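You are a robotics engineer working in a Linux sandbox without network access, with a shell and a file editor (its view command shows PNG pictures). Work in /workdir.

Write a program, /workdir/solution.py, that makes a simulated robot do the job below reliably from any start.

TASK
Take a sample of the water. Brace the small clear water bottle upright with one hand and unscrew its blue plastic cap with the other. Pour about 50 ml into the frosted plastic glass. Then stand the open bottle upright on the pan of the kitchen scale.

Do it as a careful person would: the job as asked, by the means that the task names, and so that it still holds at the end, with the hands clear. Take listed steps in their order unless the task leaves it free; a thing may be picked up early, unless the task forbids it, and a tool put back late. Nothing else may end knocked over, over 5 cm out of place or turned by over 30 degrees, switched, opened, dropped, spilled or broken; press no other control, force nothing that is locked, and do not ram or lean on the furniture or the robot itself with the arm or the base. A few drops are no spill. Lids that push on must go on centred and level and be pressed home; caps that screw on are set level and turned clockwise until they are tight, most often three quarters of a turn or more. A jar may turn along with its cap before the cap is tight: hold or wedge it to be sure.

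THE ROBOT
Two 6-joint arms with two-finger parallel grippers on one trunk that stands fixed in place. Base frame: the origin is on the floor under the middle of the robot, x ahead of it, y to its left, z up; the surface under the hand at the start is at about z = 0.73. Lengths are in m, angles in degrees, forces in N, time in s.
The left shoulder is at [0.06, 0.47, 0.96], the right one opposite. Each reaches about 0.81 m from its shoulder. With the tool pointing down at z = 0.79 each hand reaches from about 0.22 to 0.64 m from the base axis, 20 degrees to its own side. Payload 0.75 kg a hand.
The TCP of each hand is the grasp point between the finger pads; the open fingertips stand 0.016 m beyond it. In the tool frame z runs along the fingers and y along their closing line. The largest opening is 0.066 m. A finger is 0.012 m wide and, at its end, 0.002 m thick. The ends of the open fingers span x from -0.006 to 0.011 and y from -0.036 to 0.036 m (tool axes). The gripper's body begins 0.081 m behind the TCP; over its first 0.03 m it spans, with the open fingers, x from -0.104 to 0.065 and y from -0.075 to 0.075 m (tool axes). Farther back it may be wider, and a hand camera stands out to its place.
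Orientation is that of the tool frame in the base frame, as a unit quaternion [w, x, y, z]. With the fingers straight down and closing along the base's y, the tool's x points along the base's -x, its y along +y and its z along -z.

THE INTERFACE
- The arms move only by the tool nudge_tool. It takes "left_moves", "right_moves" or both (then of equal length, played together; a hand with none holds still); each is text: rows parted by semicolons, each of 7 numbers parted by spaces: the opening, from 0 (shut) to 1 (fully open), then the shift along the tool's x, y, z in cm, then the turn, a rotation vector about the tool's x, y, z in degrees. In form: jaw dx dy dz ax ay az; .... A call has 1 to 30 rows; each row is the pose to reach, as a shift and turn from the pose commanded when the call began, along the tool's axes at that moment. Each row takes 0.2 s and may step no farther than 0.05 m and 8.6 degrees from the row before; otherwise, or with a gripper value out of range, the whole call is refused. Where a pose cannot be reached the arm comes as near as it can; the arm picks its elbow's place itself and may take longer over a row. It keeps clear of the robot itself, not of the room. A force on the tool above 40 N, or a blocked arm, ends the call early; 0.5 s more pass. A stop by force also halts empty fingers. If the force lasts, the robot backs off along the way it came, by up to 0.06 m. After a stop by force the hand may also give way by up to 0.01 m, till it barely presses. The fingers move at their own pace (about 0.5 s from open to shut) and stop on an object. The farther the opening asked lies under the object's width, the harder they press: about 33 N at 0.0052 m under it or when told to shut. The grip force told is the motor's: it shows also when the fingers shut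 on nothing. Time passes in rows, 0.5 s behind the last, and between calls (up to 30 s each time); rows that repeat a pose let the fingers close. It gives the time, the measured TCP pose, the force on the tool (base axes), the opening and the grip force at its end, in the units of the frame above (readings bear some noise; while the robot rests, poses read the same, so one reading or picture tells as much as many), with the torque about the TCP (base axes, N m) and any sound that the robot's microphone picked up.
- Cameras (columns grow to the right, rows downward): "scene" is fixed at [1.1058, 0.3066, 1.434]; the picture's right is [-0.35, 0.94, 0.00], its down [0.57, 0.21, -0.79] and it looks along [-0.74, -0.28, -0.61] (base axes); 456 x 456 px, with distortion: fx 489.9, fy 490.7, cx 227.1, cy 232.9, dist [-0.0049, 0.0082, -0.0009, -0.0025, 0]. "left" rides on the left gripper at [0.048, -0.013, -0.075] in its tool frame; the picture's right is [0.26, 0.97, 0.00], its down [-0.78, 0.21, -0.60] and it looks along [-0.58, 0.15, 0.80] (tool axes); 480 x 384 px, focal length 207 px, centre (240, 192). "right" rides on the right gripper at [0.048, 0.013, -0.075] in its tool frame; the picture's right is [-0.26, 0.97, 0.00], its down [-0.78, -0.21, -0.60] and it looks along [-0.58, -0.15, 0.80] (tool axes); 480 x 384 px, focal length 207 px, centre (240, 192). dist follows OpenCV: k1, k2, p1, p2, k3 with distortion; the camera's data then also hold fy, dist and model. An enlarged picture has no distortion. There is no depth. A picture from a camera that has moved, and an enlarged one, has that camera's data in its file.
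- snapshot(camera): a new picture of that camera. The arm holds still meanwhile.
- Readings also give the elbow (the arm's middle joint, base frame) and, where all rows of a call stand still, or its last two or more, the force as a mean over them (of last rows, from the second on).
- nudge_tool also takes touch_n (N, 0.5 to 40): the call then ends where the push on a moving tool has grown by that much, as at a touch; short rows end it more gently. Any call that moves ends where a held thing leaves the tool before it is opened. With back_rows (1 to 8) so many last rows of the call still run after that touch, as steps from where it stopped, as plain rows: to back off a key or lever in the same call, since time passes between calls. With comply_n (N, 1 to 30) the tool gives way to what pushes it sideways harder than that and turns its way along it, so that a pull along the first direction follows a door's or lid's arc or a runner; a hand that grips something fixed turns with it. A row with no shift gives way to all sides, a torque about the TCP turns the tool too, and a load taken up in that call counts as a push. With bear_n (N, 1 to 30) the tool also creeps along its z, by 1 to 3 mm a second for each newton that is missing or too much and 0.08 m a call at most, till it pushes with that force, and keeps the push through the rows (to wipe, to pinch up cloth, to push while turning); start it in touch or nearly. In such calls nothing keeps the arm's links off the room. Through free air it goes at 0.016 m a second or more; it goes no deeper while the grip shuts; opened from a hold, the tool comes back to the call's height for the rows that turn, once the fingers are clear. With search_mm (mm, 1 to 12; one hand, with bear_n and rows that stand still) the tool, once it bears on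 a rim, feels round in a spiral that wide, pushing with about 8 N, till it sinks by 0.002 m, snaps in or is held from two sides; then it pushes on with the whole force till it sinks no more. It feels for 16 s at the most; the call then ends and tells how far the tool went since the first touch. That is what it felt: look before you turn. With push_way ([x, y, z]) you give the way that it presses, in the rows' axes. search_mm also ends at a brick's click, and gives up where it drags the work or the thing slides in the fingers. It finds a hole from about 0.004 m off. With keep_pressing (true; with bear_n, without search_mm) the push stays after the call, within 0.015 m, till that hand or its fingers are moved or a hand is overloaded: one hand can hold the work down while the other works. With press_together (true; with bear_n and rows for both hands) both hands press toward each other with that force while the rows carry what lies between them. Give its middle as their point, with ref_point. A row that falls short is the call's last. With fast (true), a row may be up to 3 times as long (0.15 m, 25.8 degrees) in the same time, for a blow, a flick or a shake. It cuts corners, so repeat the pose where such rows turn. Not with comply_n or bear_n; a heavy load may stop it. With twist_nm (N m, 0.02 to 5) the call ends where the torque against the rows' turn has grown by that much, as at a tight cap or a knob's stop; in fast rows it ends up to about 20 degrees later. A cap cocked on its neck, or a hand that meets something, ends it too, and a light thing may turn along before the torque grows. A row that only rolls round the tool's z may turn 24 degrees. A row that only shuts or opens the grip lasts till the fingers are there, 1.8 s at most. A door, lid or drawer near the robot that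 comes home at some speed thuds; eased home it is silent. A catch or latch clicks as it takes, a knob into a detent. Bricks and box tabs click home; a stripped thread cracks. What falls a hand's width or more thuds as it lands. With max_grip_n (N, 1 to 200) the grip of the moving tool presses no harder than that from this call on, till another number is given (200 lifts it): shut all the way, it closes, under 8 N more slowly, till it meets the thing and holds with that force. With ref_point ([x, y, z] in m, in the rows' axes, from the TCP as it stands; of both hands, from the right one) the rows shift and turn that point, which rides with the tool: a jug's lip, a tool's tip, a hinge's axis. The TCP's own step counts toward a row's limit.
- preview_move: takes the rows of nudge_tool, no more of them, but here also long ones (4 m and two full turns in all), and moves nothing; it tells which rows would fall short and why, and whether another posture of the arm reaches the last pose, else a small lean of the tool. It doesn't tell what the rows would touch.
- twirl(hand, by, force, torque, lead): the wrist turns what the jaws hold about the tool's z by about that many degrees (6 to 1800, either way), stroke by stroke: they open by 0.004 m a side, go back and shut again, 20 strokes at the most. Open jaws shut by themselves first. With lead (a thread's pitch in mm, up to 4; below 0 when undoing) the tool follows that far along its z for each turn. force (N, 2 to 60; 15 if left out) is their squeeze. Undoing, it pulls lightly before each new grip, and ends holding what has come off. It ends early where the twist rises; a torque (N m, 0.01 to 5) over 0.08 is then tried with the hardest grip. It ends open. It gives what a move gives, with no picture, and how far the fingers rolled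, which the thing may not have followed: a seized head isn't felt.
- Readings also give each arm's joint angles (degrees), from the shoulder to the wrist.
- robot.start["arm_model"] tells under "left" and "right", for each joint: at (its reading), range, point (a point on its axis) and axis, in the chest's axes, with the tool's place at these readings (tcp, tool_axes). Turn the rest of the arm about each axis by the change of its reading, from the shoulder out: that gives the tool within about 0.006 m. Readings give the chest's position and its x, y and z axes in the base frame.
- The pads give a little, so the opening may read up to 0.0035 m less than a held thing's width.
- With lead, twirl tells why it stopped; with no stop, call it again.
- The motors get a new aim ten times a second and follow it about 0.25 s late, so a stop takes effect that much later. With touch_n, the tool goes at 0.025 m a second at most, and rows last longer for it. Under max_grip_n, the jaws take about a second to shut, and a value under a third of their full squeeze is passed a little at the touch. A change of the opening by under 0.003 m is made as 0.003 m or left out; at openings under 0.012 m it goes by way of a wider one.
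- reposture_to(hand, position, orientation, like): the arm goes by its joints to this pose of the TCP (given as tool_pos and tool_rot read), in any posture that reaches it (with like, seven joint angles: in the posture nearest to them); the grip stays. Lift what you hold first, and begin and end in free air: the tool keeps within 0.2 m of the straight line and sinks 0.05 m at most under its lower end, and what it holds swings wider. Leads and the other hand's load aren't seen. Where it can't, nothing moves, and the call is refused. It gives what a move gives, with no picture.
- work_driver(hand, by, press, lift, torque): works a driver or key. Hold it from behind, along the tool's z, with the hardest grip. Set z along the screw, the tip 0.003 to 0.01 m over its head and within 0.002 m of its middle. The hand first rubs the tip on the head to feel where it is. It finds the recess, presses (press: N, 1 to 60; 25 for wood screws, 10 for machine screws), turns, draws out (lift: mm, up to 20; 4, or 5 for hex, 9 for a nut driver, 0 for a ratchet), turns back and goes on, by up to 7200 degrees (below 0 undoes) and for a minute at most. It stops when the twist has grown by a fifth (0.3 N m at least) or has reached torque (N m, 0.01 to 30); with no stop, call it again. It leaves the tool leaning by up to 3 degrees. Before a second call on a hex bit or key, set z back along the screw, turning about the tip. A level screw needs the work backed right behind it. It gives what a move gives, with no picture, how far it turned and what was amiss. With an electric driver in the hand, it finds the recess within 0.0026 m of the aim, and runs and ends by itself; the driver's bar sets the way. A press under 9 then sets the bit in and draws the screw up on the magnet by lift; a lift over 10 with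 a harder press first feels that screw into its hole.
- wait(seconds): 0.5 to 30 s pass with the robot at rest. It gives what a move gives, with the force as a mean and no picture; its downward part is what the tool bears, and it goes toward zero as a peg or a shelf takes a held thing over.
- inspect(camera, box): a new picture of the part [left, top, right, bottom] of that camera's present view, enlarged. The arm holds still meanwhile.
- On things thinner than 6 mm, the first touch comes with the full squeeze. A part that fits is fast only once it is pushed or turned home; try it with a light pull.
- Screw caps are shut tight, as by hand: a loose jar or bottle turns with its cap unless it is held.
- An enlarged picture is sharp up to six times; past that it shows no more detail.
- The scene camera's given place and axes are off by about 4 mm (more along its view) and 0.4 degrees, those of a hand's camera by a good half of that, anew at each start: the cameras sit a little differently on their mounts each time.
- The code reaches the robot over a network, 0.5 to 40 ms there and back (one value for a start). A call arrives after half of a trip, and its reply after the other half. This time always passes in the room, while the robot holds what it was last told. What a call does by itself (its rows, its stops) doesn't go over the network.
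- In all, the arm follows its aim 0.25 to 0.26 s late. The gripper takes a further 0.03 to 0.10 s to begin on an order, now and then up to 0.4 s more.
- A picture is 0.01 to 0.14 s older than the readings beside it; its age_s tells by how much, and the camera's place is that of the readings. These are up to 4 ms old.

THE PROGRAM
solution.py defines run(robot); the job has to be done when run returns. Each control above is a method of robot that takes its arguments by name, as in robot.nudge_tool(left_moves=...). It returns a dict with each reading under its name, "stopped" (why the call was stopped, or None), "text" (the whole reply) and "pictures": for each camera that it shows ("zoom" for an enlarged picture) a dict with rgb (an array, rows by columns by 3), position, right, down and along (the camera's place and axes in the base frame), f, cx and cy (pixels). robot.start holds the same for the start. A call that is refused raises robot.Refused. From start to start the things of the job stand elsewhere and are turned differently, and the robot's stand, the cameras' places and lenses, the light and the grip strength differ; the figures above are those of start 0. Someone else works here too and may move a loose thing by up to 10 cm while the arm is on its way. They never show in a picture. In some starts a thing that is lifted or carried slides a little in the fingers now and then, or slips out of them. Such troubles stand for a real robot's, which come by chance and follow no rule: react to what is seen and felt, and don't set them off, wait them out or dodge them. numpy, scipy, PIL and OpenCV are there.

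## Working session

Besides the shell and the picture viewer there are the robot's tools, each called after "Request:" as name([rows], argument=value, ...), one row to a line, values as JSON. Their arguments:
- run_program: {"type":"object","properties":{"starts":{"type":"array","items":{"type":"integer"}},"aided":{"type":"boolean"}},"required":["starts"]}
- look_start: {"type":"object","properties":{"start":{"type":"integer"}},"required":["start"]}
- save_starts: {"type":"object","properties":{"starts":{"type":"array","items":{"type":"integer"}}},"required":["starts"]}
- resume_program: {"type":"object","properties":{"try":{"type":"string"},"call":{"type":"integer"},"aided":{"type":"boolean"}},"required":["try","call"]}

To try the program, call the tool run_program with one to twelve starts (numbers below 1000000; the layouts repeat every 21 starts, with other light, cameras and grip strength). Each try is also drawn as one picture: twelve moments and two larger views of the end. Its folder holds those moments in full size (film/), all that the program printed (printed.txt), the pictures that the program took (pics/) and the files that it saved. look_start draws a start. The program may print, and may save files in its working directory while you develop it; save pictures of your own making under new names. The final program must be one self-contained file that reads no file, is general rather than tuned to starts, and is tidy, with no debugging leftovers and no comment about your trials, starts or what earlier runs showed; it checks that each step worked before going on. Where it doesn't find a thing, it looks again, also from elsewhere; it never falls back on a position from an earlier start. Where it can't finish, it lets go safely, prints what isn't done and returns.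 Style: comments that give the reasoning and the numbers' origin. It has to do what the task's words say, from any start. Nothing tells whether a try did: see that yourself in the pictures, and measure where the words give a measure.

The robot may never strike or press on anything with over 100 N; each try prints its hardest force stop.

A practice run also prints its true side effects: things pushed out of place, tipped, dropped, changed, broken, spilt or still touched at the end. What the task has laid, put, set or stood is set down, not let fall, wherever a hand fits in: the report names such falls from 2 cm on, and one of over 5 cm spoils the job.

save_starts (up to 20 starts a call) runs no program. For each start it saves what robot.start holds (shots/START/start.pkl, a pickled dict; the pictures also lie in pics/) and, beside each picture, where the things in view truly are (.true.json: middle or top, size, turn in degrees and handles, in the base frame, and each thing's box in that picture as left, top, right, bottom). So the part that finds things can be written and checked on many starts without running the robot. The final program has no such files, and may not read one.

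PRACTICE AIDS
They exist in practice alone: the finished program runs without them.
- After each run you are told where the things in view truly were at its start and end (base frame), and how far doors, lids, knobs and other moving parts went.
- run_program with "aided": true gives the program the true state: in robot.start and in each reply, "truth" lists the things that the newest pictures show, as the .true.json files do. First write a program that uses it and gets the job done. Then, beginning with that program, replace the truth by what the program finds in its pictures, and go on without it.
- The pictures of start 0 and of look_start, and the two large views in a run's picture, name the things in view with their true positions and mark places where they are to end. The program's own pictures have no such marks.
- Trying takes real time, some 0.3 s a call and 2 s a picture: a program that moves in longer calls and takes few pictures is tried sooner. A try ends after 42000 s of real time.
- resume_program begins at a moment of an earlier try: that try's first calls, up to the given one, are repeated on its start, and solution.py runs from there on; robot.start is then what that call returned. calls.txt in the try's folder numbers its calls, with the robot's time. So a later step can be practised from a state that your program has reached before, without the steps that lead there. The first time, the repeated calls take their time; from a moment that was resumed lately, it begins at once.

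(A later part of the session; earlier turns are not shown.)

```bash
cd /workdir && cat src/g_job.py | head -420
```

```text
# ---------------------------------------------------------------------------------- the job

BODY_FORCE, CAP_FORCE = 20, 25  # N: enough for a hand-tight cap; the thin bottle gets no more
GRIP_HEIGHT = 0.105  # on the label, as near the water's middle as the camera below the hand allows
GRIP_PITCH = 10  # takes the wrist 2 cm over the glass, should that stand behind the hand
CAP_REACH = 0.011  # the cap's middle beyond the TCP, so that the fingertips miss the neck's ring
LOW_CARRY = 0.013  # of the shut bottle's foot: just clear, since it hangs by its cap alone
HIGH_CARRY = 0.1  # of the open bottle's foot: 3 cm over the glass
START_TILT, LAST_TILT = 40, 100  # a nearly full bottle begins to pour at 50, an empty one ends at 100
ENOUGH_ML = SAMPLE_ML - 4  # the least that can be added is about 8 ml
STOP_LAG = 0.65  # s that water still comes: the arm's delay of 0.25, tipping back, and the fall

# A pour: the azimuth that the bottle tips toward, the tool's before it tips, and the least height of both.
Plan = collections.namedtuple("Plan", "toward azimuth floor")


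def on_table(point, height=0.0):
    return np.append(point[:2], TABLE + height)


class Job:
    def __init__(self, robot):
        self.bench = Bench(robot)
        self.left, self.right, self.where = self.bench.left, self.bench.right, self.bench.where
        self.left_is_level = False
        self.hold = None  # while the left hand has the bottle
        self.spot = self.azimuth = None  # where the left hand took it, and from which way
        self.gauge = Gauge(self.bench)

    # ------------------------------------------------------------------ getting ready

    def look_round(self):
        bench = self.bench
        missing = [thing for thing in LEVEL if not bench.search("scene", thing, bench.first["scene"])]
        for arm in (self.left, self.right):
            bench.park(arm)
            bench.overviews.append(bench.snapshot(arm.side))
        bench.overviews.append(bench.snapshot("scene"))
        for thing in missing:
            bench.locate(thing, (self.left, self.right), bench.overviews[-1])
        bench.survey(self.left, 4)
        bench.survey(self.right, 3)

    def grip_pose(self, foot, azimuth, back=0.0, rise=0.0):
        """The left hand nearly level at the bottle on this foot, its pads 5 mm past the widest line."""
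        return foot + UP * (GRIP_HEIGHT + rise) + heading(azimuth) * (0.005 - back), tool_axes(azimuth, GRIP_PITCH)

    def way_in(self, table, foot, spare):
        """The best azimuth for the left hand to come to a bottle on this foot or leave it, and its worth.

        The worth is the hand's clearance up to 28 mm, less a little for a turned wrist.
        """
        best = (None, 0.0)
        for swivel in (0, 10, -10, 20, -20, 30, -30):
            azimuth = self.left.bearing(foot) + swivel
            low = [self.grip_pose(foot, azimuth, back) for back in (0.0, 0.045, 0.09)]
            high = [self.grip_pose(foot, azimuth, rise=HIGH_CARRY), self.grip_pose(foot, azimuth, 0.14, 0.2)]
            worth = min(0.028, *(table.clearance(place + HAND @ axes.T) for place, axes in low)) - 0.0002 * abs(swivel)
            if worth > best[1] and self.left.solve(low + high, self.left.posture(foot, -50), spare):
                best = (azimuth, worth)
        return best

    def approach(self, table, cap, wanted):
        """The way in to the bottle under this cap, if it is worth enough and the cap can be turned there."""
        if self.right.from_above(cap + UP * 0.09, spare=6) is not None:
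            azimuth, worth = self.way_in(table, on_table(cap), spare=8)
            if worth > wanted:
                return azimuth, worth
        return None, -np.inf

    def work_spot(self, table):
        """The nearest bare spot, with a clear way to it, where both hands can work on the bottle."""
        cap, best = self.where("cap"), (None, -np.inf)
        spots = level_grid(REACH_MIDDLE, REACH_HALF, LEVEL["cap"], 0.025).reshape(-1, 3)
        spots = spots[(table.room(spots) > BOTTLE_RADIUS + 0.035) & (gap_on_table(spots, self.right.shoulder) < 0.52)
                      & (gap_on_table(spots, self.left.shoulder) < 0.74)]
        for spot in spots[np.argsort(gap_on_table(spots, cap))]:
            toll = 0.04 * gap_on_table(spot, cap)  # 1 cm of clearance is worth a way of 25 cm
            way = table.room(np.linspace(cap, spot, 30))
            if 0.028 - toll > best[1] and way.min() > min(BOTTLE_RADIUS + 0.02, way[0] - 0.003):
                worth = self.approach(table, spot, 0.008)[1] - toll
                if worth > best[1]:
                    best = (spot, worth)
        if best[0] is None:
            raise Unfinished("there is no free spot where both hands reach the bottle")
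        return best[0]

    def take_cap(self, pitch, roll, force):
        """Shut the right hand on the cap, correcting by its camera on the way down.

        Returns False, with the hand above the bottle, if the cap is not where it was expected.
        """
        arm, bench, planned = self.right, self.bench, self.where("cap")
        above = arm.from_above(planned + UP * 0.1, pitch, roll)
        if above is None:
            return False
        arm.glide(above)
        axes = arm.pose(above)[1]
        for rise in (0.1, 0.04, 0.0):
            arm.move(self.where("cap") - axes[:, 2] * CAP_REACH + UP * rise * 0.9, axes, step=0.012)
            arm.settle(0.001 + 0.04 * rise)
            if not bench.sight("right", "cap", half=0.04) or gap_on_table(self.where("cap"), planned) > 0.025:
                arm.move(*arm.pose(above))
                return False
        arm.move(self.where("cap") - axes[:, 2] * CAP_REACH, axes)
        arm.settle()
        arm.grip(force)
        if not self.holds_cap():
            arm.release()
            arm.move(*arm.pose(above))
            return False
        return True

    def holds_cap(self):
        return abs(self.right.gap - 2 * CAP_RADIUS) < 0.006

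    def move_bottle(self, spot):
        """Carry the shut bottle by its cap, just clear of the table."""
        arm, cap = self.right, self.where("cap")
        # A leaning hand reaches farther; it leans enough to keep the elbow well bent, if it can.
        pitch = next((pitch for spare, flattest in ((35, 55), (10, 40)) for pitch in range(90, flattest - 1, -5)
                      if all(arm.from_above(end + UP * 0.1, pitch, spare=spare) is not None for end in (cap, spot))),
                     None)
        if pitch is None:
            raise Unfinished("the bottle is out of the right hand's reach")
        if not self.take_cap(pitch, 0, CAP_FORCE):
            return
        axes = tool_axes(arm.bearing(spot), pitch)
        place = spot - axes[:, 2] * CAP_REACH
        try:
            arm.shift(UP * LOW_CARRY, step=0.005)
            arm.settle(0.003)
            arm.move(place + UP * LOW_CARRY, axes, step=0.012)
            arm.settle(0.003)
            arm.move(place - UP * 0.004, step=0.004, free=False)
        finally:
            arm.release()
            place, axes = arm.pose()
            self.bench.calibration.new_spot("cap", place + axes[:, 2] * CAP_REACH)
            arm.shift(UP * 0.06, step=0.015)
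        self.bench.sight("right", "cap")

    # ------------------------------------------------------------------ bracing and opening

    def level_left_hand(self, azimuth):
        """Turn the left hand from pointing down to level, high above the table."""
        arm, place = self.left, on_table(self.left.shoulder + 0.46 * heading(azimuth / 2), SAFE_HEIGHT - TABLE + 0.03)
        arm.swing(arm.solve([(place, tool_axes(azimuth / 2, GRIP_PITCH))], arm.posture(place, -50))[0])
        self.left_is_level = True

    def sight_label(self, foot):
        """The foot of the upright bottle whose label the left camera shows near this foot; or None."""
        view = self.bench.snapshot("left")
        for aside in (0.0, 0.015, -0.015):
            label, share = fit_label(view, foot + UP * LABEL_MIDDLE + aside * self.left.pose()[1][:, 1])
            if share > 0.55 and gap_on_table(label, foot) < 0.03 and abs(label[2] - LABEL_MIDDLE - foot[2]) < 0.009:
                return np.append(label[:2], foot[2])
        return None

    def close_on_bottle(self, foot, azimuth):
        """Come up to the bottle, steering by its label, and shut the left hand. False if it is not there."""
        arm = self.left
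        for back in (0.09, 0.06):
            arm.move(*self.grip_pose(foot, azimuth, back), step=0.02)
            arm.settle(0.002)
            foot = self.sight_label(foot)
            if foot is None:
                return False
        arm.move(*self.grip_pose(foot, azimuth, 0.055))
        arm.settle(0.0008)
        arm.move(*self.grip_pose(foot, azimuth), step=0.006)
        arm.grip(BODY_FORCE)
        # The thin wall gives by about 1 cm under the pads.
        if not 0.042 < arm.gap < 2 * BOTTLE_RADIUS + 0.002:
            arm.release()
            arm.move(*self.grip_pose(foot, azimuth, 0.09), step=0.008)
            return False
        self.hold, self.spot, self.azimuth = Hold(self.bench, foot), foot, azimuth
        return True

    def grip_bottle(self, azimuth):
        """Bring the left hand down behind the bottle and take it, unless something has moved meanwhile."""
        arm, bench = self.left, self.bench
        foot, glass = on_table(self.where("cap")), self.where("glass")
        if not self.left_is_level:
            self.level_left_hand(azimuth)
        waiting = arm.solve([self.grip_pose(foot, azimuth, 0.14, 0.2)], arm.posture(foot, -50))[0]
        arm.glide(waiting)
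        try:
            arm.move(*self.grip_pose(foot, azimuth, 0.14, 0.12), step=0.02)  # the camera level with the cap
            bench.sight("scene", "glass", half=0.11)
            if (bench.sight("left", "cap") and gap_on_table(self.where("cap"), foot) < 0.02
                    and gap_on_table(self.where("glass"), glass) < 0.015):
                self.close_on_bottle(on_table(self.where("cap")), azimuth)
        finally:
            if self.hold is None:
                arm.release()
                arm.move(*arm.pose(waiting))

    def brace(self):
        """End with the left hand holding the bottle on the table, where the right can reach its cap."""
        wanted = 0.016
        for attempt in range(6):
            if attempt:
                self.bench.locate("cap", (self.right,))
                self.bench.locate("glass", (self.right,))
            table = FreeTable(self.bench)
            azimuth = self.approach(table, self.where("cap"), wanted)[0]
            if azimuth is None:
                if self.left_is_level:
                    self.level_left_hand(0.0)
                try:
                    self.move_bottle(self.work_spot(table))
                finally:
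                    self.bench.park(self.right)
                wanted = 0.005  # there is no better spot than this one
            else:
                self.grip_bottle(azimuth)
                if self.hold:
                    return
        raise Unfinished("the left hand gets no hold of the bottle")

    def unscrew(self):
        """Turn the cap left by nearly the wrist's whole range, till a light pull lifts it off."""
        arm, loose = self.right, False
        self.bench.calibration.new_spot("cap", self.spot)  # the grip may have shifted it a little
        for force in (CAP_FORCE, CAP_FORCE, 33, 33, 33):  # 33 N is all that the fingers have
            if not self.take_cap(90, -160, force):
                if loose:
                    print("the cap has slipped out of the right hand")
                    return
                continue
            place, axes = arm.pose(arm.aim)
            try:
                # The thread lifts the cap by about 2.5 mm in a turn.
                arm.follow([(place + UP * 0.0025 * angle / 360, rotation(UP * np.radians(angle)) @ axes)
                            for angle in np.linspace(0, 320, 44)[1:]], free=False)
                before, held = arm.pose()[0], self.left.pose()[0]
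                arm.shift(UP * 0.014, step=0.003, free=False)
                if self.holds_cap() and (arm.pose()[0] - before - (self.left.pose()[0] - held))[2] > 0.007:
                    loose = True
                    arm.shift(UP * 0.05, step=0.012)
                    if self.holds_cap():
                        return
                else:
                    arm.move(before, step=0.004, free=False)
            except Interrupted as trouble:
                print("gripping the cap anew:", trouble)
            arm.release()
            arm.move(place + UP * 0.09)
        raise Unfinished("the cap does not come off")

    def lay_cap_down(self):
        """Set the cap on bare table, far enough off for the hand's camera mount to miss the bottle."""
        arm, table, bottle = self.right, FreeTable(self.bench), self.spot
        if not self.holds_cap():
            return self.bench.park(arm)
        spots = level_grid(REACH_MIDDLE, REACH_HALF, TABLE + CAP_HEIGHT / 2 + CAP_REACH, 0.02).reshape(-1, 3)
        reach = gap_on_table(spots, arm.shoulder)
        spots = spots[(reach > 0.3) & (reach < 0.5) & (spots[:, 0] > 0.31) & (gap_on_table(spots, bottle) > 0.2)
                      & (spots[:, 1] < bottle[1])]
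        spot = spots[np.argmax(np.minimum(table.room(spots), 0.13) - 0.1 * gap_on_table(spots, bottle))]
        if table.room(spot) < 0.05:
            raise Unfinished("there is no room for the cap")
        arm.glide(arm.from_above(on_table(spot, BOTTLE_HEIGHT + 0.07)))
        arm.move(spot + UP * 0.02)
        arm.settle(0.003)
        arm.move(spot - UP * 0.002, step=0.005, free=False)
        arm.release()
        self.bench.park(arm)

    # ------------------------------------------------------------------ the open bottle

    def standing(self, foot, azimuth, plumb=1.0):
        """The left tool's pose for the bottle's foot at a place, with this share of its lean taken out."""
        axes = tool_axes(azimuth, GRIP_PITCH)
        axes = rotation(plumb * Rotation.align_vectors([UP], [axes @ self.hold.axis])[0].as_rotvec()) @ axes
        return foot - axes @ self.hold.foot, axes

    def held_foot(self):
        place, axes = self.left.pose()
        return place + axes @ self.hold.foot

    def carry(self, foot, azimuth, step=0.016, free=True):
        """Move the open bottle, as plumb as the wrist can make it. At 8 cm a second the water stays calm."""
        for plumb in (1.0, 0.7, 0.4):
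            with contextlib.suppress(Unreachable):
                return self.left.move(*self.standing(foot, azimuth, plumb), step=step, turn=4, free=free)
        self.left.move(*self.standing(foot, azimuth, 0.0), step=step, turn=4, free=free)

    def check_hold(self):
        """Small slides are made up for; from 15 mm on the pads come near the bottle's shoulder."""
        self.hold.update()
        if self.hold.slide > 0.015 or self.hold.tip > 10:
            raise Interrupted("the bottle has slipped")

    def lift(self):
        """Raise the open bottle, looking at its seat on the way, and take it anew if it has slipped."""
        for _ in range(4):
            if self.hold is None and not self.close_on_bottle(self.spot, self.azimuth):
                raise Unfinished("the bottle does not stand where it left the hand")
            try:
                self.check_hold()
                for height in (0.03, HIGH_CARRY):
                    foot = self.held_foot()
                    if foot[2] < TABLE + height - 0.01:
                        self.carry(on_table(foot, height), azimuth_of(self.left.pose()[1][:, 2]))
                        self.left.settle(0.004)
                        self.check_hold()
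                return
            except Interrupted as trouble:
                print("taking the bottle anew:", trouble)
                self.put_back()
        raise Unfinished("the bottle keeps slipping")

    def set_down(self, foot, azimuth):
        """Lower the bottle till its foot bears, and let go."""
        arm, height = self.left, self.held_foot()[2] - foot[2]
        if height > 0.03:
            self.carry(foot + UP * 0.025, azimuth)
            arm.settle(0.002)
        self.carry(foot - UP * 0.006, azimuth, step=0.004, free=False)
        self.let_go_of_bottle()

    def let_go_of_bottle(self):
        """Open the left hand and draw it straight back, as the fingers clear the wall by only 2 mm."""
        self.left.release()
        self.hold = None
        self.left.shift(-0.09 * heading(azimuth_of(self.left.pose(self.left.aim)[1][:, 2])) + UP * 0.005, step=0.008)

    def put_back(self):
        """Stand the bottle where it was taken from, if the left hand still has it."""
        self.hold.update()
        if self.left.gap < MOUTH_RADIUS:
            return self.let_go_of_bottle()
        foot = self.held_foot()
        if gap_on_table(foot, self.spot) > 0.03:
            for place in (foot, self.spot):
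                self.carry(on_table(place, HIGH_CARRY), self.azimuth)
        self.set_down(self.spot, self.azimuth)

    def withdraw(self):
        """Take the empty left hand up and back, clear of everything."""
        place, axes = self.left.pose(self.left.aim)
        self.left.move(on_table(place - 0.04 * axes[:, 2], SAFE_HEIGHT - TABLE))

    # ------------------------------------------------------------------ pouring

    def load(self):
        """Points of the left hand and round the held bottle's foot, in the tool's axes."""
        return np.vstack([HAND, self.hold.foot + ring(BOTTLE_RADIUS, count=16) @ self.standing(UP, 0.0)[1]])

    def pouring(self, plan, tilt):
        """The left tool's pose for the bottle tilted by so much with its lip over the glass."""
        way = heading(plan.toward)
        turn = rotation(np.cross(UP, way) * np.radians(tilt))
        axes = turn @ self.standing(UP, plan.azimuth)[1]
        lip = axes @ (self.hold.foot + BOTTLE_HEIGHT * self.hold.axis) + turn @ way * MOUTH_RADIUS
        # The lip keeps 26 mm above the rim, or as much more as keeps hand and foot above the plan's
        # floor. It stops short of the middle by what the stream arcs forward, at 0.09 m/s.
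        fall = max(0.026, plan.floor + lip[2] - (self.load() @ axes[2]).min() - GLASS_HEIGHT)
        return on_table(self.where("glass"), GLASS_HEIGHT + fall) - way * 0.09 * np.sqrt(2 * fall / 9.81) - lip, axes

    def beside_glass(self, plan):
        """The foot's place and the tool's azimuth from which the bottle is tipped."""
        return on_table(self.where("glass"), HIGH_CARRY) - 0.075 * heading(plan.toward), plan.azimuth

    def plan_pour(self):
        """A way to pour that clears everything with the lip low, and the right arm's joints to watch it.

        The bottle tips to the hand's right, by a roll of the wrist, and lies on the lower finger.
        Tipping it forward as well raises the gripper's rail, but only the pads' friction holds it that
        way, and from about 30 degrees on it would swivel between them.
        """
        table, glass, load, choices = FreeTable(self.bench), self.where("glass"), self.load(), []
        for swivel, forward, floor in itertools.product(range(-36, 61, 12), (0, 12), (0.033, 0.048, 0.065)):
            azimuth = self.left.bearing(glass) + swivel
            plan = Plan(azimuth - 90 + forward, azimuth, floor)
            poses = [self.pouring(plan, tilt) for tilt in (START_TILT, 55, 70, 85, LAST_TILT)]
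            room = min(table.clearance(place + load @ axes.T) for place, axes in poses)
            if room > 0.012:
                toll = 0.3 * poses[3][0][2] + 0.00005 * abs(swivel) + 0.0002 * forward
                choices.append((min(room, 0.015) - toll, plan, [self.standing(*self.beside_glass(plan))] + poses))
        for _, plan, poses in sorted(choices, key=lambda choice: -choice[0]):
            if self.left.solve(poses, self.left.posture(glass, -50), spare=8):
                lookout = self.lookout(plan)
                if lookout is not None:
                    return plan, lookout
        raise Unfinished("the hands cannot pour and watch where the glass stands")

    def lookout(self, plan):
        """Joints that give the right camera a clear view of the glass past the left hand; or None.

        From 53 degrees above, the opening shows the far wall right down to the floor. For a far
        glass the hand has to point forward, and then rolls to turn its camera down.
        """
        arm, choices = self.right, []
        middle = on_table(self.where("glass"), 0.03)
        poses = [self.standing(*self.beside_glass(plan))] + [self.pouring(plan, tilt) for tilt in (START_TILT, 60, 80, 90)]
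        left = cKDTree(np.vstack([place + HAND @ axes.T for place, axes in poses]))
        for swivel, pitch, roll in itertools.product(range(-20, 61, 10), range(90, 10, -10), (0, -90, 90, -160, 160)):
            sight = tool_axes(arm.bearing(middle) + swivel, 53)[:, 2]
            eye = middle - 0.36 * sight
            axes = tool_axes(arm.bearing(eye), pitch) @ rotation(UP * np.radians(roll))
            place = eye - axes @ arm.eye
            view = np.linalg.norm(np.cross(left.data - middle, sight), axis=1).min()
            if view > 0.025 and sight @ axes @ arm.eye_axes[:, 2] > np.cos(np.radians(33)):
                apart = left.query(place + HAND @ axes.T)[0].min()
                toll = 0.0001 * abs(swivel) + 0.00002 * (90 - pitch + abs(roll))
                choices += [(min(view, 0.045) + min(apart, 0.06) - toll, place, axes, roll)] * int(apart > 0.035)
        for spare, (_, place, axes, roll) in itertools.product((30, 4), sorted(choices, key=lambda choice: -choice[0])):
            path = arm.solve([(place, axes)], arm.posture(place, 60, roll), spare)
            if path and self.bench.in_sight(arm, path[0], "glass"):
                return path[0]
        return None

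    def pour(self):
        """Bring the bottle and the right camera to the glass, fill that, and right the bottle again."""
        bench = self.bench
        if self.gauge.volume > ENOUGH_ML:
```

```bash
cd /workdir && sed -n 420,545p src/g_job.py; cat src/f_water.py
```

```text
        if self.gauge.volume > ENOUGH_ML:
            return
        self.lift()
        bench.search("scene", "glass")
        glass, (plan, lookout) = self.where("glass"), self.plan_pour()
        self.carry(*self.beside_glass(plan))
        try:
            self.right.glide(lookout)
            self.right.settle(0.004)
            if not bench.search("right", "glass"):
                bench.locate("glass", (self.right,))
                raise Interrupted("the glass was not under the bottle")
            if gap_on_table(self.where("glass"), glass) > 0.015:
                raise Interrupted("the glass has moved")
            self.check_hold()
            try:
                self.left.move(*self.pouring(plan, START_TILT), step=0.012, turn=5)
                self.left.settle(0.003)
                self.gauge.aim()
                print(f"poured {self.fill(plan):.0f} ml")
            finally:
                self.tip_back(plan, START_TILT)
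                self.carry(*self.beside_glass(plan))
        finally:
            bench.park(self.right)

    def tip_back(self, plan, tilt):
        """Come back to this tilt by 7 degrees a row, with the lip kept over the glass for the last drops."""
        now = np.degrees(np.arccos(min(1.0, (self.left.pose(self.left.aim)[1] @ self.hold.axis)[2])))
        if now > tilt + 1:
            tilts = np.linspace(now, tilt, int(np.ceil((now - tilt) / 7.5)) + 1)[1:]
            self.left.follow([self.pouring(plan, each) for each in tilts], hold=0)

    def fill(self, plan):
        """Tip step by step till the water runs, and tip back just before it reaches the mark.

        Past the first drops each degree lets up to 15 ml more out, and 4 degrees give 10 ml a second.
        """
        tilt, stepped = START_TILT, self.bench.now
        while tilt < LAST_TILT:
            volume, flow = self.gauge.read()
            missing = SAMPLE_ML - volume
            if missing < 0.5 + flow * STOP_LAG:
                tilt = max(tilt - 14, START_TILT - 10)
                self.tip_back(plan, tilt)
                volume = self.gauge.at_rest()
                if volume > ENOUGH_ML:
                    return volume
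            elif flow < 1 or (missing > 4 * flow and self.bench.now > stepped + 1):
                if flow < 1 and tilt % 4 == 0:
                    self.check_hold()
                tilt += 2 if missing > 25 else 1
                self.left.follow([self.pouring(plan, tilt)], hold=0)
                stepped = self.bench.now
            else:
                self.bench.pause(0.1)
        raise Unfinished(f"the bottle gave only {self.gauge.volume:.0f} ml")

    # ------------------------------------------------------------------ finishing

    def stand_on_scale(self):
        bench = self.bench
        self.lift()
        bench.locate("scale", (self.right,))
        pan = self.where("scale")
        azimuth = self.way_in(FreeTable(bench), pan, spare=4)[0]
        if azimuth is None:
            raise Unfinished("the left hand has no way to the scale")
        self.carry(on_table(pan, HIGH_CARRY), azimuth)
        self.check_hold()
        bench.sight("scene", "scale", half=0.11)
        if gap_on_table(self.where("scale"), pan) > 0.015:
            raise Interrupted("the scale has moved")
        self.spot, self.azimuth = self.where("scale"), azimuth
        self.set_down(self.spot, azimuth)
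        self.left.move(*self.grip_pose(self.spot, azimuth, 0.09))
        foot = self.sight_label(self.spot)
        self.withdraw()
        if foot is None:
            raise Unfinished("the bottle is not seen upright on the pan")

    def give_up(self):
        """Set down whatever is held and take the hands away, as far as that can be done."""
        def clear_right_hand():
            if self.hold and self.holds_cap():
                self.lay_cap_down()
            self.right.release()
            self.bench.park(self.right)

        def clear_left_hand():
            if self.hold:
                self.put_back()
            self.withdraw()

        for step in (clear_right_hand, clear_left_hand):
            try:
                persist(step)
            except Unfinished as trouble:
                print("a hand could not be cleared:", trouble)


def persist(step, tries=5):
    """Do a step, and begin it again whenever it is interrupted."""
    for _ in range(tries - 1):
        try:
            return step()
        except Interrupted as trouble:
            print("trying again:", trouble)
    return step()


def run(robot):
    job = Job(robot)
    steps = {"finding the things": job.look_round, "bracing the bottle": job.brace,
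             "unscrewing the cap": job.unscrew, "laying the cap down": job.lay_cap_down,
             "pouring the sample": job.pour, "standing the bottle on the scale": job.stand_on_scale}
    for done, step in enumerate(steps.values()):
        try:
            persist(step)
        except Exception as trouble:  # whatever went wrong, the bottle must not stay in the air
            print(f"giving up: {trouble}. Not done: {', '.join(list(steps)[done:])}")
            return job.give_up()
    print("done")
# ---------------------------------------------------------------------------------- the held bottle

class Hold:
    """Where the bottle sits in the left hand, in the tool's axes, followed by the print on its label.

    Between the pads it can only slide along x and z, tip about y, and spin.
    """

    def __init__(self, bench, foot):
        self.bench, self.gap = bench, bench.left.gap
        place, axes = bench.left.pose()
        self.foot, self.axis = (foot - place) @ axes, UP @ axes
        self.slide = self.tip = 0.0
        self.first_axis = self.axis
        self.middle = self.foot + LABEL_MIDDLE * self.axis
        # The wall that faces the camera, unrolled, so that letters keep their shape as they slide.
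        side = unit(np.cross(self.axis, bench.left.eye - self.middle))
        angles, heights = np.meshgrid(np.radians(np.arange(-62, 62, 0.4)), np.arange(-0.05, 0.032, 0.0002))
        self.wall = heights[..., None] * self.axis + LABEL_RADIUS * (
            np.cos(angles)[..., None] * np.cross(side, self.axis) + np.sin(angles)[..., None] * side)
        marks, traits = self.marks_in(self.look())
        printed = np.abs(marks @ self.axis) < LABEL_HEIGHT / 2 - 0.002
        self.marks, self.traits = marks[printed], traits[printed]

    def look(self):
        """A picture of the left camera, placed in the tool's axes."""
        view = self.bench.snapshot("left")
        place, axes = self.bench.left.pose(view.joints)
        view.position, view.axes = (view.position - place) @ axes, axes.T @ view.axes
        return view

    def marks_in(self, view):
        """Small marks on the unrolled wall and their looks. The blue print shows best in red."""
        red = sample(view.logs()[..., 0], view.project(self.middle + self.wall))
        ink = np.uint8(np.clip(128 + 250 * (red - cv2.GaussianBlur(red, (0, 0), 14)), 0, 255))
        keys, traits = cv2.SIFT_create(contrastThreshold=0.01).detectAndCompute(ink, None)
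        return sample(self.wall, np.array([[key.pt for key in keys]]) + 0.5)[0], traits

    def measure(self):
        """Slide along x and z, tip and spin since the grip; None if too few marks are found again."""
        view = self.look()
        marks, traits = self.marks_in(view)
        pairs = [(best.queryIdx, best.trainIdx) for best, second in cv2.BFMatcher().knnMatch(self.traits, traits, 2)
                 if best.distance < 0.8 * second.distance]
        if len(pairs) < 8:
            return None
        before, now = self.marks[np.array(pairs)[:, 0]], marks[np.array(pairs)[:, 1]]
        shifts = now - before
        agree = max(np.linalg.norm(shifts[:, None] - shifts, axis=-1) < 0.004, key=np.sum)
        if agree.sum() < 8:
            return None

        def misses(change):
            turned = before[agree] @ (rotation([0, change[2], 0]) @ rotation(change[3] * self.first_axis)).T
            pixels = view.project(self.middle + [change[0], 0, change[1]] + turned)
            # What the marks leave open is drawn toward no change: a pixel counts as 3 mm or 3 degrees.
            return np.append(pixels - view.project(self.middle + now[agree]), change[1:] / [0.003, 0.05, 0.2])

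        return least_squares(misses, [np.median(shifts[agree, 0]), 0, 0, 0], x_scale=[1e-3, 1e-3, 0.03, 0.03],
                             loss="cauchy").x

    def update(self):
        gap = self.bench.left.gap
        if gap < self.gap - 0.004:
            # The pads have come onto the shoulder, which begins 30 mm above them, or onto the neck.
            change = [np.interp(gap, (2 * MOUTH_RADIUS, self.gap), (0.06, 0.025)), 0.0, 0.0]
        else:
            change = self.measure()
        if change is not None:
            self.slide, self.tip = np.hypot(*change[:2]), abs(np.degrees(change[2]))
            self.axis = rotation([0, change[2], 0]) @ self.first_axis
            self.foot = self.middle + [change[0], 0, change[1]] - LABEL_MIDDLE * self.axis


# ---------------------------------------------------------------------------------- the water

# The glass's floor and its printed marks: ml, and height above its foot.
MARK_ML, MARK_HEIGHT = (0, 20, 40, 60, 80, 100), (0.002, 0.0148, 0.0266, 0.0377, 0.0481, 0.0579)
THIN_STREAM = 7.0  # ml a second in a stream that just shows


class Gauge:
    """Reads the water on the glass's far wall, which the right camera sees through the opening.

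    Water turns whatever is behind it bluer, by 0.2 to 0.3 in log colour, while shade and exposure
    leave the ratio of blue to red alone. So each picture is compared with one of the dry glass.
    """

    HEIGHTS = np.arange(0.002, 0.054, 0.0005)

    def __init__(self, bench):
        self.bench, self.volume = bench, 0.0
        # The dry pictures are renewed as the bottle comes near; the oldest is from before any drop.
        self.dry, self.readings = collections.deque(maxlen=4), []
        self.rim = self.wall = self.open = None

    def aim(self):
        """Take up the glass from where the right camera is now."""
        self.rim = self.bench.where("glass")
        eye = self.bench.outlook("right").position - self.rim
        heights, angles = self.HEIGHTS[:, None], np.radians(azimuth_of(-eye) + np.arange(-56, 57, 2))
        radius = np.interp(heights, (0, GLASS_HEIGHT), (GLASS_FOOT_RADIUS, GLASS_RIM_RADIUS)) - 0.0007
        self.wall = np.stack(np.broadcast_arrays(
            radius * np.cos(angles), radius * np.sin(angles), heights - GLASS_HEIGHT), axis=-1)
        at_rim = self.wall + (eye - self.wall) * self.wall[..., 2:] / (self.wall[..., 2:] - eye[2])
        self.open = np.linalg.norm(at_rim, axis=-1) < GLASS_RIM_RADIUS - 0.002
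        if self.volume < 5:
            self.dry.clear()
            self.dry.append(self.look()[0])

    def look(self):
        """How blue the far wall is, and the time of that picture."""
        for _ in range(2):
            view = self.bench.close_up("right", self.rim - UP * 0.02, 0.055)
            taken = self.bench.now - view.age
            rim, share = fit_glass(view, self.rim)
            if share > 0.45 and gap_on_table(rim, self.bench.where("glass")) < 0.012:
                self.rim, logs = rim, sample(view.logs(1.0), view.project(rim + self.wall))
                return logs[..., 2] - logs[..., 0], taken
        raise Interrupted("the glass has moved or is hidden")

    def measure(self):
        """Note the ml in the glass; tells whether a stream runs into it."""
        blueness, taken = self.look()
        rows = self.open.sum(axis=1) >= 12
        wet = ((np.abs(blueness - self.dry[0]) > 0.07) & self.open)[rows].sum(axis=1)
        # The stream wets up to a third of a row; the waves' middle is where 60% of it are wet.
        top = np.argmax(np.cumsum(np.append(0, wet / self.open[rows].sum(axis=1) - 0.6)))
        self.volume = np.interp(self.HEIGHTS[rows][top - 1], MARK_HEIGHT, MARK_ML) if top else 0.0
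        running = top + 10 >= len(wet) or np.percentile(wet[top + 8:], 30) >= 3
        self.readings.append((taken, self.volume))
        if self.volume < 3 and not running:
            self.dry.append(blueness)
        return running

    def read(self):
        """The ml in the glass and the ml a second that come, from a line through the last 1.5 s."""
        running = self.measure()
        times, volumes = np.transpose([pair for pair in self.readings if pair[0] > self.bench.now - 1.6])
        if len(times) < 4:
            return self.volume, THIN_STREAM * running
        flow, volume = np.polyfit(times - self.bench.now, volumes, 1)
        return volume, max(flow, 1.0 * running)

    def at_rest(self):
        """The ml in the glass once the waves have died down."""
        self.readings.clear()
        for seconds in (0.8, 0.2, 0.2):
            self.bench.pause(seconds)
            self.measure()
        return np.median(np.array(self.readings)[:, 1])
```

```bash
cd /workdir && cat src/e_bench.py; cat dev/wrap.py
```

```text
# ---------------------------------------------------------------------------------- looking round

SAFE_HEIGHT = TABLE + 0.30  # clears the bottle by 9 cm, which allows for an uncalibrated hand
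OUTLINE_RADIUS = {"cap": CAP_RADIUS, "glass": GLASS_RIM_RADIUS, "scale": SCALE_LENGTH / 2}


class Bench:
    """The robot, and what it knows of the table."""

    def __init__(self, robot):
        self.robot, self.clock = robot, robot.start["time_s"] - time.process_time()
        self.left, self.right = Arm(self, "left"), Arm(self, "right")
        self.arms = {"left": self.left, "right": self.right}
        self.calibration = Calibration(self.arms)
        self.where = self.calibration.where
        self.first = {name: self.view(name, picture) for name, picture in robot.start["pictures"].items()}
        self.overviews = list(self.first.values())

    def call(self, control, **arguments):
        try:
            reply = getattr(self.robot, control)(**arguments)
        except self.robot.Refused as refusal:
            raise Interrupted(f"{control} was refused: {refusal}") from None
        self.clock += 0.02  # a middling trip over the network; pictures come without the time
        if "time_s" in reply:
            self.clock = reply["time_s"] - time.process_time()
            for arm in self.arms.values():
                arm.read(reply)
        return reply

    @property
    def now(self):
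        """The room's time, which runs on while the program computes."""
        return self.clock + time.process_time()

    def pause(self, seconds):
        time.sleep(seconds)
        self.clock += seconds

    def view(self, camera, picture):
        view = View(picture, camera)
        if camera in self.arms:  # the arm may have crept since its last reading
            arm = self.arms[camera]
            axes = view.read_axes @ arm.eye_axes.T
            view.joints = arm.inverse(view.read_position - axes @ arm.eye, axes, arm.joints)[0]
        return self.calibration.correct(view)

    def outlook(self, camera, joints=None):
        """A camera's geometry, now or at given joints, without taking a picture."""
        view = copy.copy(self.first[camera])
        if camera in self.arms:
            arm = self.arms[camera]
            view.joints = arm.joints if joints is None else joints
            place, axes = arm.chain(view.joints)[:2]
            view.read_position, view.read_axes = place + axes @ arm.eye, axes @ arm.eye_axes
        return self.calibration.correct(view)

    def snapshot(self, camera):
        return self.view(camera, self.call("snapshot", camera=camera)["pictures"][camera])

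    def close_up(self, camera, point, half):
        """An enlarged picture that reaches half to each side of a point; None if that is out of view."""
        view = self.outlook(camera)
        if not view.shows(point):
            return None
        pixel, reach = view.project(point), max(half * view.f / view.depth(point), 24)
        box = np.clip([pixel - reach, pixel + reach], 0, view.size).astype(int).ravel().tolist()
        return self.view(camera, self.call("inspect", camera=camera, box=box)["pictures"]["zoom"])

    def in_sight(self, arm, joints, thing):
        """Whether the hand's camera would show the thing whole, past or between the open fingers."""
        points = self.where(thing) + ring(OUTLINE_RADIUS[thing] + 0.012, count=8)
        place, axes = arm.pose(joints)
        rays = (points - place) @ axes - arm.eye
        at_tips = arm.eye + rays * (FINGERTIP[2] - arm.eye[2]) / np.maximum(rays[:, 2:], 1e-4)
        free = (np.abs(at_tips[:, 1]) < FINGERTIP[1] - 0.003) | (at_tips[:, 0] > FINGERTIP[0] + 0.006)
        return np.all(free & self.outlook(arm.side, joints).shows(points))

    def sight(self, camera, thing, near=None, half=0.05):
        """Look for a thing round a place, by default its last one, and take the sighting in."""
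        near = self.where(thing) if near is None else near
        view = self.close_up(camera, near, OUTLINE_RADIUS[thing] + half + 0.01)
        point = None if view is None else find(view, thing, near, half)
        if point is not None:
            self.calibration.add(view, thing, point)
        return point is not None

    def search(self, camera, thing, view=None):
        """Look for a thing at its last place, then all over a camera's view."""
        if thing in self.calibration.spots and self.sight(camera, thing):
            return True
        tried = []
        for guess in GUESS[thing](view or self.snapshot(camera), REACH_MIDDLE, REACH_HALF):
            if len(tried) < 4 and np.all(np.abs(guess[:2] - REACH_MIDDLE) < REACH_HALF) and all(
                    gap_on_table(guess, other) > 0.03 for other in tried):
                if self.sight(camera, thing, guess):
                    return True
                tried.append(guess)
        return False

    def locate(self, thing, arms, view=None):
        """Find a thing with the scene camera, or else from above with these free hands."""
        if self.search("scene", thing, view):
            return
        for arm in arms:
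            inward = arm.bearing(np.append(REACH_MIDDLE, 0))
            if thing in self.calibration.spots:
                inward = arm.bearing(self.where(thing))
            for swivel, reach, pitch in ((0, 0.45, 90), (0, 0.58, 65), (-22, 0.5, 75), (22, 0.5, 75)):
                place = np.append((arm.shoulder + reach * heading(inward + swivel))[:2], SAFE_HEIGHT + 0.04)
                joints = arm.from_above(place, pitch)
                if joints is not None and self.clear_of_other_hand(arm, place):
                    arm.glide(joints)
                    if self.search(arm.side, thing):
                        self.park(arm)
                        return
            self.park(arm)
        raise Unfinished(f"the {thing} is nowhere to be seen")

    def clear_of_other_hand(self, arm, place):
        """A hand with its camera reaches 0.13 m from its axis."""
        other = self.left if arm is self.right else self.right
        return gap_on_table(place, other.pose()[0]) > 0.29

    def park(self, arm):
        """Raise a hand that points down and draw it in, where it hides least from the scene camera."""
        place, axes = arm.pose(arm.aim)
        raised = np.append(place[:2], SAFE_HEIGHT)
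        if place[2] < SAFE_HEIGHT - 0.03 and arm.solve([(raised, axes)]):
            arm.move(raised)
        eye, outward = self.outlook("scene").position, np.sign(arm.shoulder[1])
        lines = [unit(self.where(thing) - eye) for thing in self.calibration.spots] or [unit(UP * TABLE - eye)]

        def openness(joints):
            place, _, _, pivots = arm.chain(joints)
            parts = np.array([place, (place + pivots[4]) / 2, pivots[4], pivots[3], pivots[2]]) - eye
            return min(0.17, min(np.linalg.norm(np.cross(parts, line), axis=1).min() for line in lines))

        places = [np.append((arm.shoulder + 0.3 * heading(outward * swivel))[:2], SAFE_HEIGHT + 0.02)
                  for swivel in (-10, 15, 40, 65)]
        arm.glide(max((arm.from_above(place) for place in places), key=openness))

    def survey(self, arm, views):
        """Calibrate a hand by looking at cap and glass from the postures that tell the most."""
        cap, glass = arm.bearing(self.where("cap")), arm.bearing(self.where("glass"))
        choices = []
        for bearing, (reach, pitch) in itertools.product(
                np.linspace(min(cap, glass) - 10, max(cap, glass) + 10, 5),
                ((0.32, 90), (0.42, 90), (0.51, 90), (0.45, 65), (0.6, 65))):
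            place = np.append((arm.shoulder + reach * heading(bearing))[:2], SAFE_HEIGHT)
            joints = arm.from_above(place, pitch, spare=5)
            if joints is not None and self.clear_of_other_hand(arm, place):
                choices += [np.append(joints[:5], np.radians(roll)) for roll in range(-135, 136, 45)]
        for _ in range(views + 3):
            seen = [[thing for thing in ("cap", "glass") if self.in_sight(arm, joints, thing)] for joints in choices]
            best = np.argmax([self.calibration.worth(arm, *choice) for choice in zip(choices, seen)])
            arm.glide(choices.pop(best))
            self.overviews.append(self.snapshot(arm.side))
            self.calibration.add_fingertips(self.overviews[-1])
            found = False
            for thing in seen[best]:
                # The fixed camera first: a thing that someone has moved must not pass for an arm's error.
                self.sight("scene", thing, half=0.11)
                found |= self.sight(arm.side, thing, half=0.07)
            views -= found
            if views == 0:
                return self.park(arm)
        raise Unfinished(f"the {arm.side} camera does not show cap and glass well enough to guide the hand")


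class FreeTable:
    """Where the table is bare: some picture shows wood there. Anything else counts as a thing."""

    CELL = 0.01

    def __init__(self, bench):
        self.glass = bench.where("glass")
        self.grid = level_grid(REACH_MIDDLE, REACH_HALF + 0.1, TABLE, self.CELL)
        bare = np.zeros(self.grid.shape[:2], bool)
        for view in bench.overviews:
            _, warmth, seen = table_colours(bench.calibration.correct(view), self.grid)
            near = np.linalg.norm(self.grid - view.position, axis=-1) < (2.0 if view.camera == "scene" else 0.65)
            bare |= seen & near & (warmth > 0.5) & (warmth < 1.45)  # yellow paint is twice as warm
        # The bottle is going to leave its spot, and glass and scale are reckoned with by their shapes.
        bare |= (gap_on_table(self.grid, bench.where("cap")) < 0.06) | (gap_on_table(self.grid, self.glass) < 0.05)
        bare = cv2.morphologyEx(np.uint8(bare), cv2.MORPH_CLOSE, np.ones((2, 2), np.uint8))
        low = bare | (gap_on_table(self.grid, bench.where("scale")) < 0.165)
        self.to_any, self.to_tall = (cv2.distanceTransform(mask, cv2.DIST_L2, 5) * self.CELL for mask in (bare, low))

    def look_up(self, distances, points):
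        cells = np.round((points[..., :2] - self.grid[0, 0, :2]) / self.CELL).astype(int)
        cells = np.clip(cells, 0, np.array(distances.shape) - 1)
        return distances[cells[..., 0], cells[..., 1]]

    def room(self, points):
        """How far it is from points on the table to the nearest thing."""
        return np.minimum(self.look_up(self.to_any, points), gap_on_table(points, self.glass) - GLASS_RIM_RADIUS)

    def clearance(self, points):
        """How near points in the air come to anything; things not known are taken as 5 cm high."""
        x, z = points[:, 0], points[:, 2]
        return min(np.min(z - LEVEL["scale"]),
                   np.maximum(x - 0.19, z - 0.855).min(),  # the robot's own platform
                   np.maximum(gap_on_table(points, self.glass) - GLASS_RIM_RADIUS, z - LEVEL["glass"]).min(),
                   np.maximum(self.look_up(self.to_tall, points) - self.CELL, z - TABLE - 0.05).min())


def box_points(x, y, z):
    return np.array(list(itertools.product(*(np.linspace(low, high, int((high - low) / 0.03) + 2)
                                             for low, high in (x, y, z)))))


# Fingers, their rail, the camera, the bracket that stands out opposite, and the wrist, in tool axes.
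HAND = np.vstack([box_points((-0.012, 0.012), (-0.05, 0.05), (-0.06, 0.016)),
                  box_points((-0.026, 0.026), (-0.075, 0.075), (-0.111, -0.06)),
                  box_points((0.026, 0.065), (-0.026, 0.026), (-0.1, -0.07)),
                  box_points((-0.104, -0.04), (-0.03, 0.03), (-0.135, -0.081)),
                  box_points((-0.035, 0.035), (-0.04, 0.04), (-0.24, -0.13))])



# ======================= development only =======================
import pickle, traceback, sys
np.set_printoptions(suppress=True,precision=4,linewidth=220)
DEV={'truth':{}, 'views':[], 'job':None}
LOG=open('log.txt','w')
def log(*a): print(*a,file=LOG,flush=True)
def mm(v): return np.round(np.asarray(v)*1000,1)
_call=Bench.call
def call(self,control,**k):
    r=_call(self,control,**k); DEV['n']=DEV.get('n',0)+1; 
    if 'time_s' in r: DEV['last']=r
    for t in r.get('truth',[]) or []: DEV['truth'][t['name']]=dict(t,time=round(self.now,1))
    t=[l for l in r['text'].split('\n') if l and not l.startswith(('time_s','left_','right_','chest','left joints allow','right joints allow'))]
    if t and control not in('snapshot','inspect'): log('   TEXT',DEV['n'],t)
    return r
Bench.call=call
def true_of(thing):
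    g=DEV['truth']
    try:
        if thing=='glass': return np.array(g['frosted plastic glass']['centre'])+[0,0,.0325]
        if thing=='scale': return np.array(g['kitchen scale pan']['top'])
        return np.array(g['still water bottle']['centre'])+[0,0,.092]
    except KeyError: return np.full(3,np.nan)
_sight=Bench.sight
def sight(self,camera,thing,near=None,half=0.05):
    n=len(self.calibration.state); r=_sight(self,camera,thing,near,half); c=self.calibration
    log(f"#{DEV['n']} t={self.now:.1f} sight {camera} {thing} {r}",*( ['NEW' if len(c.state)>n else '','miss',np.round(np.linalg.norm(c.weigh(c.sightings[-1])[0]),1),'err',mm(self.where(thing)-true_of(thing))] if r else []))
    return r
Bench.sight=sight
def traced(cls,name,arm=False):
    f=getattr(cls,name)
    def g(self,*a,**k):
        b=self if isinstance(self,Bench) else self.bench
        if not arm: log(f"#{DEV.get('n')} t={b.now:.1f} >> {name}",*[getattr(x,'side',x) for x in a if not isinstance(x,(View,FreeTable))])
        try: r=f(self,*a,**k)
        except Unfinished as e: log('   RAISE',name,e); raise
        except Exception: log(traceback.format_exc()); raise
        if arm:
            log(f"#{DEV.get('n')} t={b.now:.1f}   {self.side[0]}.{name} at {mm(self.pose()[0]).round()} off {mm(self.off_aim())} dq {np.degrees(self.joints-self.aim).round(1)} sag {np.degrees(self.sag).round(1)} gap {self.gap} F {DEV['last'][self.side+'_contact_force']} q {np.degrees(self.joints).round()}")
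        else:
            t=DEV['truth'].get('still water bottle',{})
            log(f"#{DEV.get('n')} t={b.now:.1f} << {name}",r,'bottle',t.get('centre'),t.get('yaw'),t.get('tilt'),'@',t.get('time'))
        return r
    setattr(cls,name,g)
for n in('move','settle','grip','release','glide','swing'): traced(Arm,n,True)
for n in('survey','locate'): traced(Bench,n)
for n in('work_spot','take_cap','move_bottle','grip_bottle','close_on_bottle','unscrew','lay_cap_down','lift','put_back','set_down','plan_pour','pour','stand_on_scale','give_up'): traced(Job,n)
_fl=fit_label
def fit_label(view,guess):
    r=_fl(view,guess); t=DEV['truth'].get('still water bottle',{}); log('LABEL',DEV['n'],mm(r[0]-guess),'in cam',mm((r[0]-guess)@view.axes),round(r[1],2)); DEV['views'].append(('label',view,guess,r)); return r
_play=Arm.play
def play(self,path,free=True):
    b=self.joints; s=self.sag.copy()
    try: _play(self,path,free)
    finally: DEV.setdefault('plays',[]).append((self.side,b,np.array(path),s,self.way.copy(),self.joints,free,self.gap))
Arm.play=play
_look=Hold.look
def look(self):
    v=_look(self); DEV['views'].append(('hold',v,self.middle,self.first_axis,DEV['truth'].get('still water bottle'))); return v
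Hold.look=look
_upd=Hold.update; _meas=Hold.measure
def measure(self):
    DEV['m']=r=_meas(self); return r
Hold.measure=measure
def update(self):
    DEV['m']=None; _upd(self); t=DEV['truth'].get('still water bottle'); m=DEV['m']
    p,R=self.bench.left.pose(); mid=p+R@(self.foot+.096*self.axis); a=R@self.axis
    log('HELD #',DEV['n'],'gap',self.bench.left.gap,'marks',len(self.marks),'change',*([None] if m is None else [mm(m[:2]),np.degrees(m[2:]).round(1)]),*(['true-believed in tool',mm((np.array(t['centre'])-mid)@R),'tilt',t['tilt'],'believed',np.degrees(np.arccos(min(1,a[2]))).round(1)] if t else []))
Hold.update=update
_cu=Bench.close_up
def close_up(self,camera,point,half):
    v=_cu(self,camera,point,half); DEV['zoom']=v; return v
Bench.close_up=close_up
_rd=Gauge.read; _ar=Gauge.at_rest; _gm=Gauge.measure
def gm(self):
    DEV['run']=r=_gm(self); return r
Gauge.measure=gm
def rd(self):
    r=_rd(self); j=DEV['job']; DEV['tilt']=np.degrees(np.arccos((j.left.pose()[1]@j.hold.axis)[2]))
    log('GAUGE #%d t=%.2f tilt %.1f V %.1f run %d fit %.1f flow %.1f'%(DEV['n'],self.bench.now,DEV['tilt'],self.volume,DEV['run'],*r)); DEV['read']=r; return r
Gauge.read=rd
def ar(self):
    r=_ar(self); log('REST',round(r,1),np.round(np.array(self.readings)[:,1],1),'after',np.round(DEV['read'],1),'lag %.2f'%((r-DEV['read'][0])/max(DEV['read'][1],.1)),'tilt %.1f'%DEV['tilt'])
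    cv2.imwrite('rest.png',DEV['zoom'].rgb[...,::-1]); return r
Gauge.at_rest=ar
_ji=Job.__init__
def ji(self,robot): _ji(self,robot); DEV['job']=self
Job.__init__=ji
_run=run
def run(robot):
    for t in robot.start.get('truth',[]) or []: DEV['truth'][t['name']]=t
    try: _run(robot)
    finally:
        pickle.dump([(t,v.__dict__,*r) for t,v,*r in DEV['views']],open('views.pkl','wb')); pickle.dump(DEV.get('plays'),open('plays.pkl','wb'))
```

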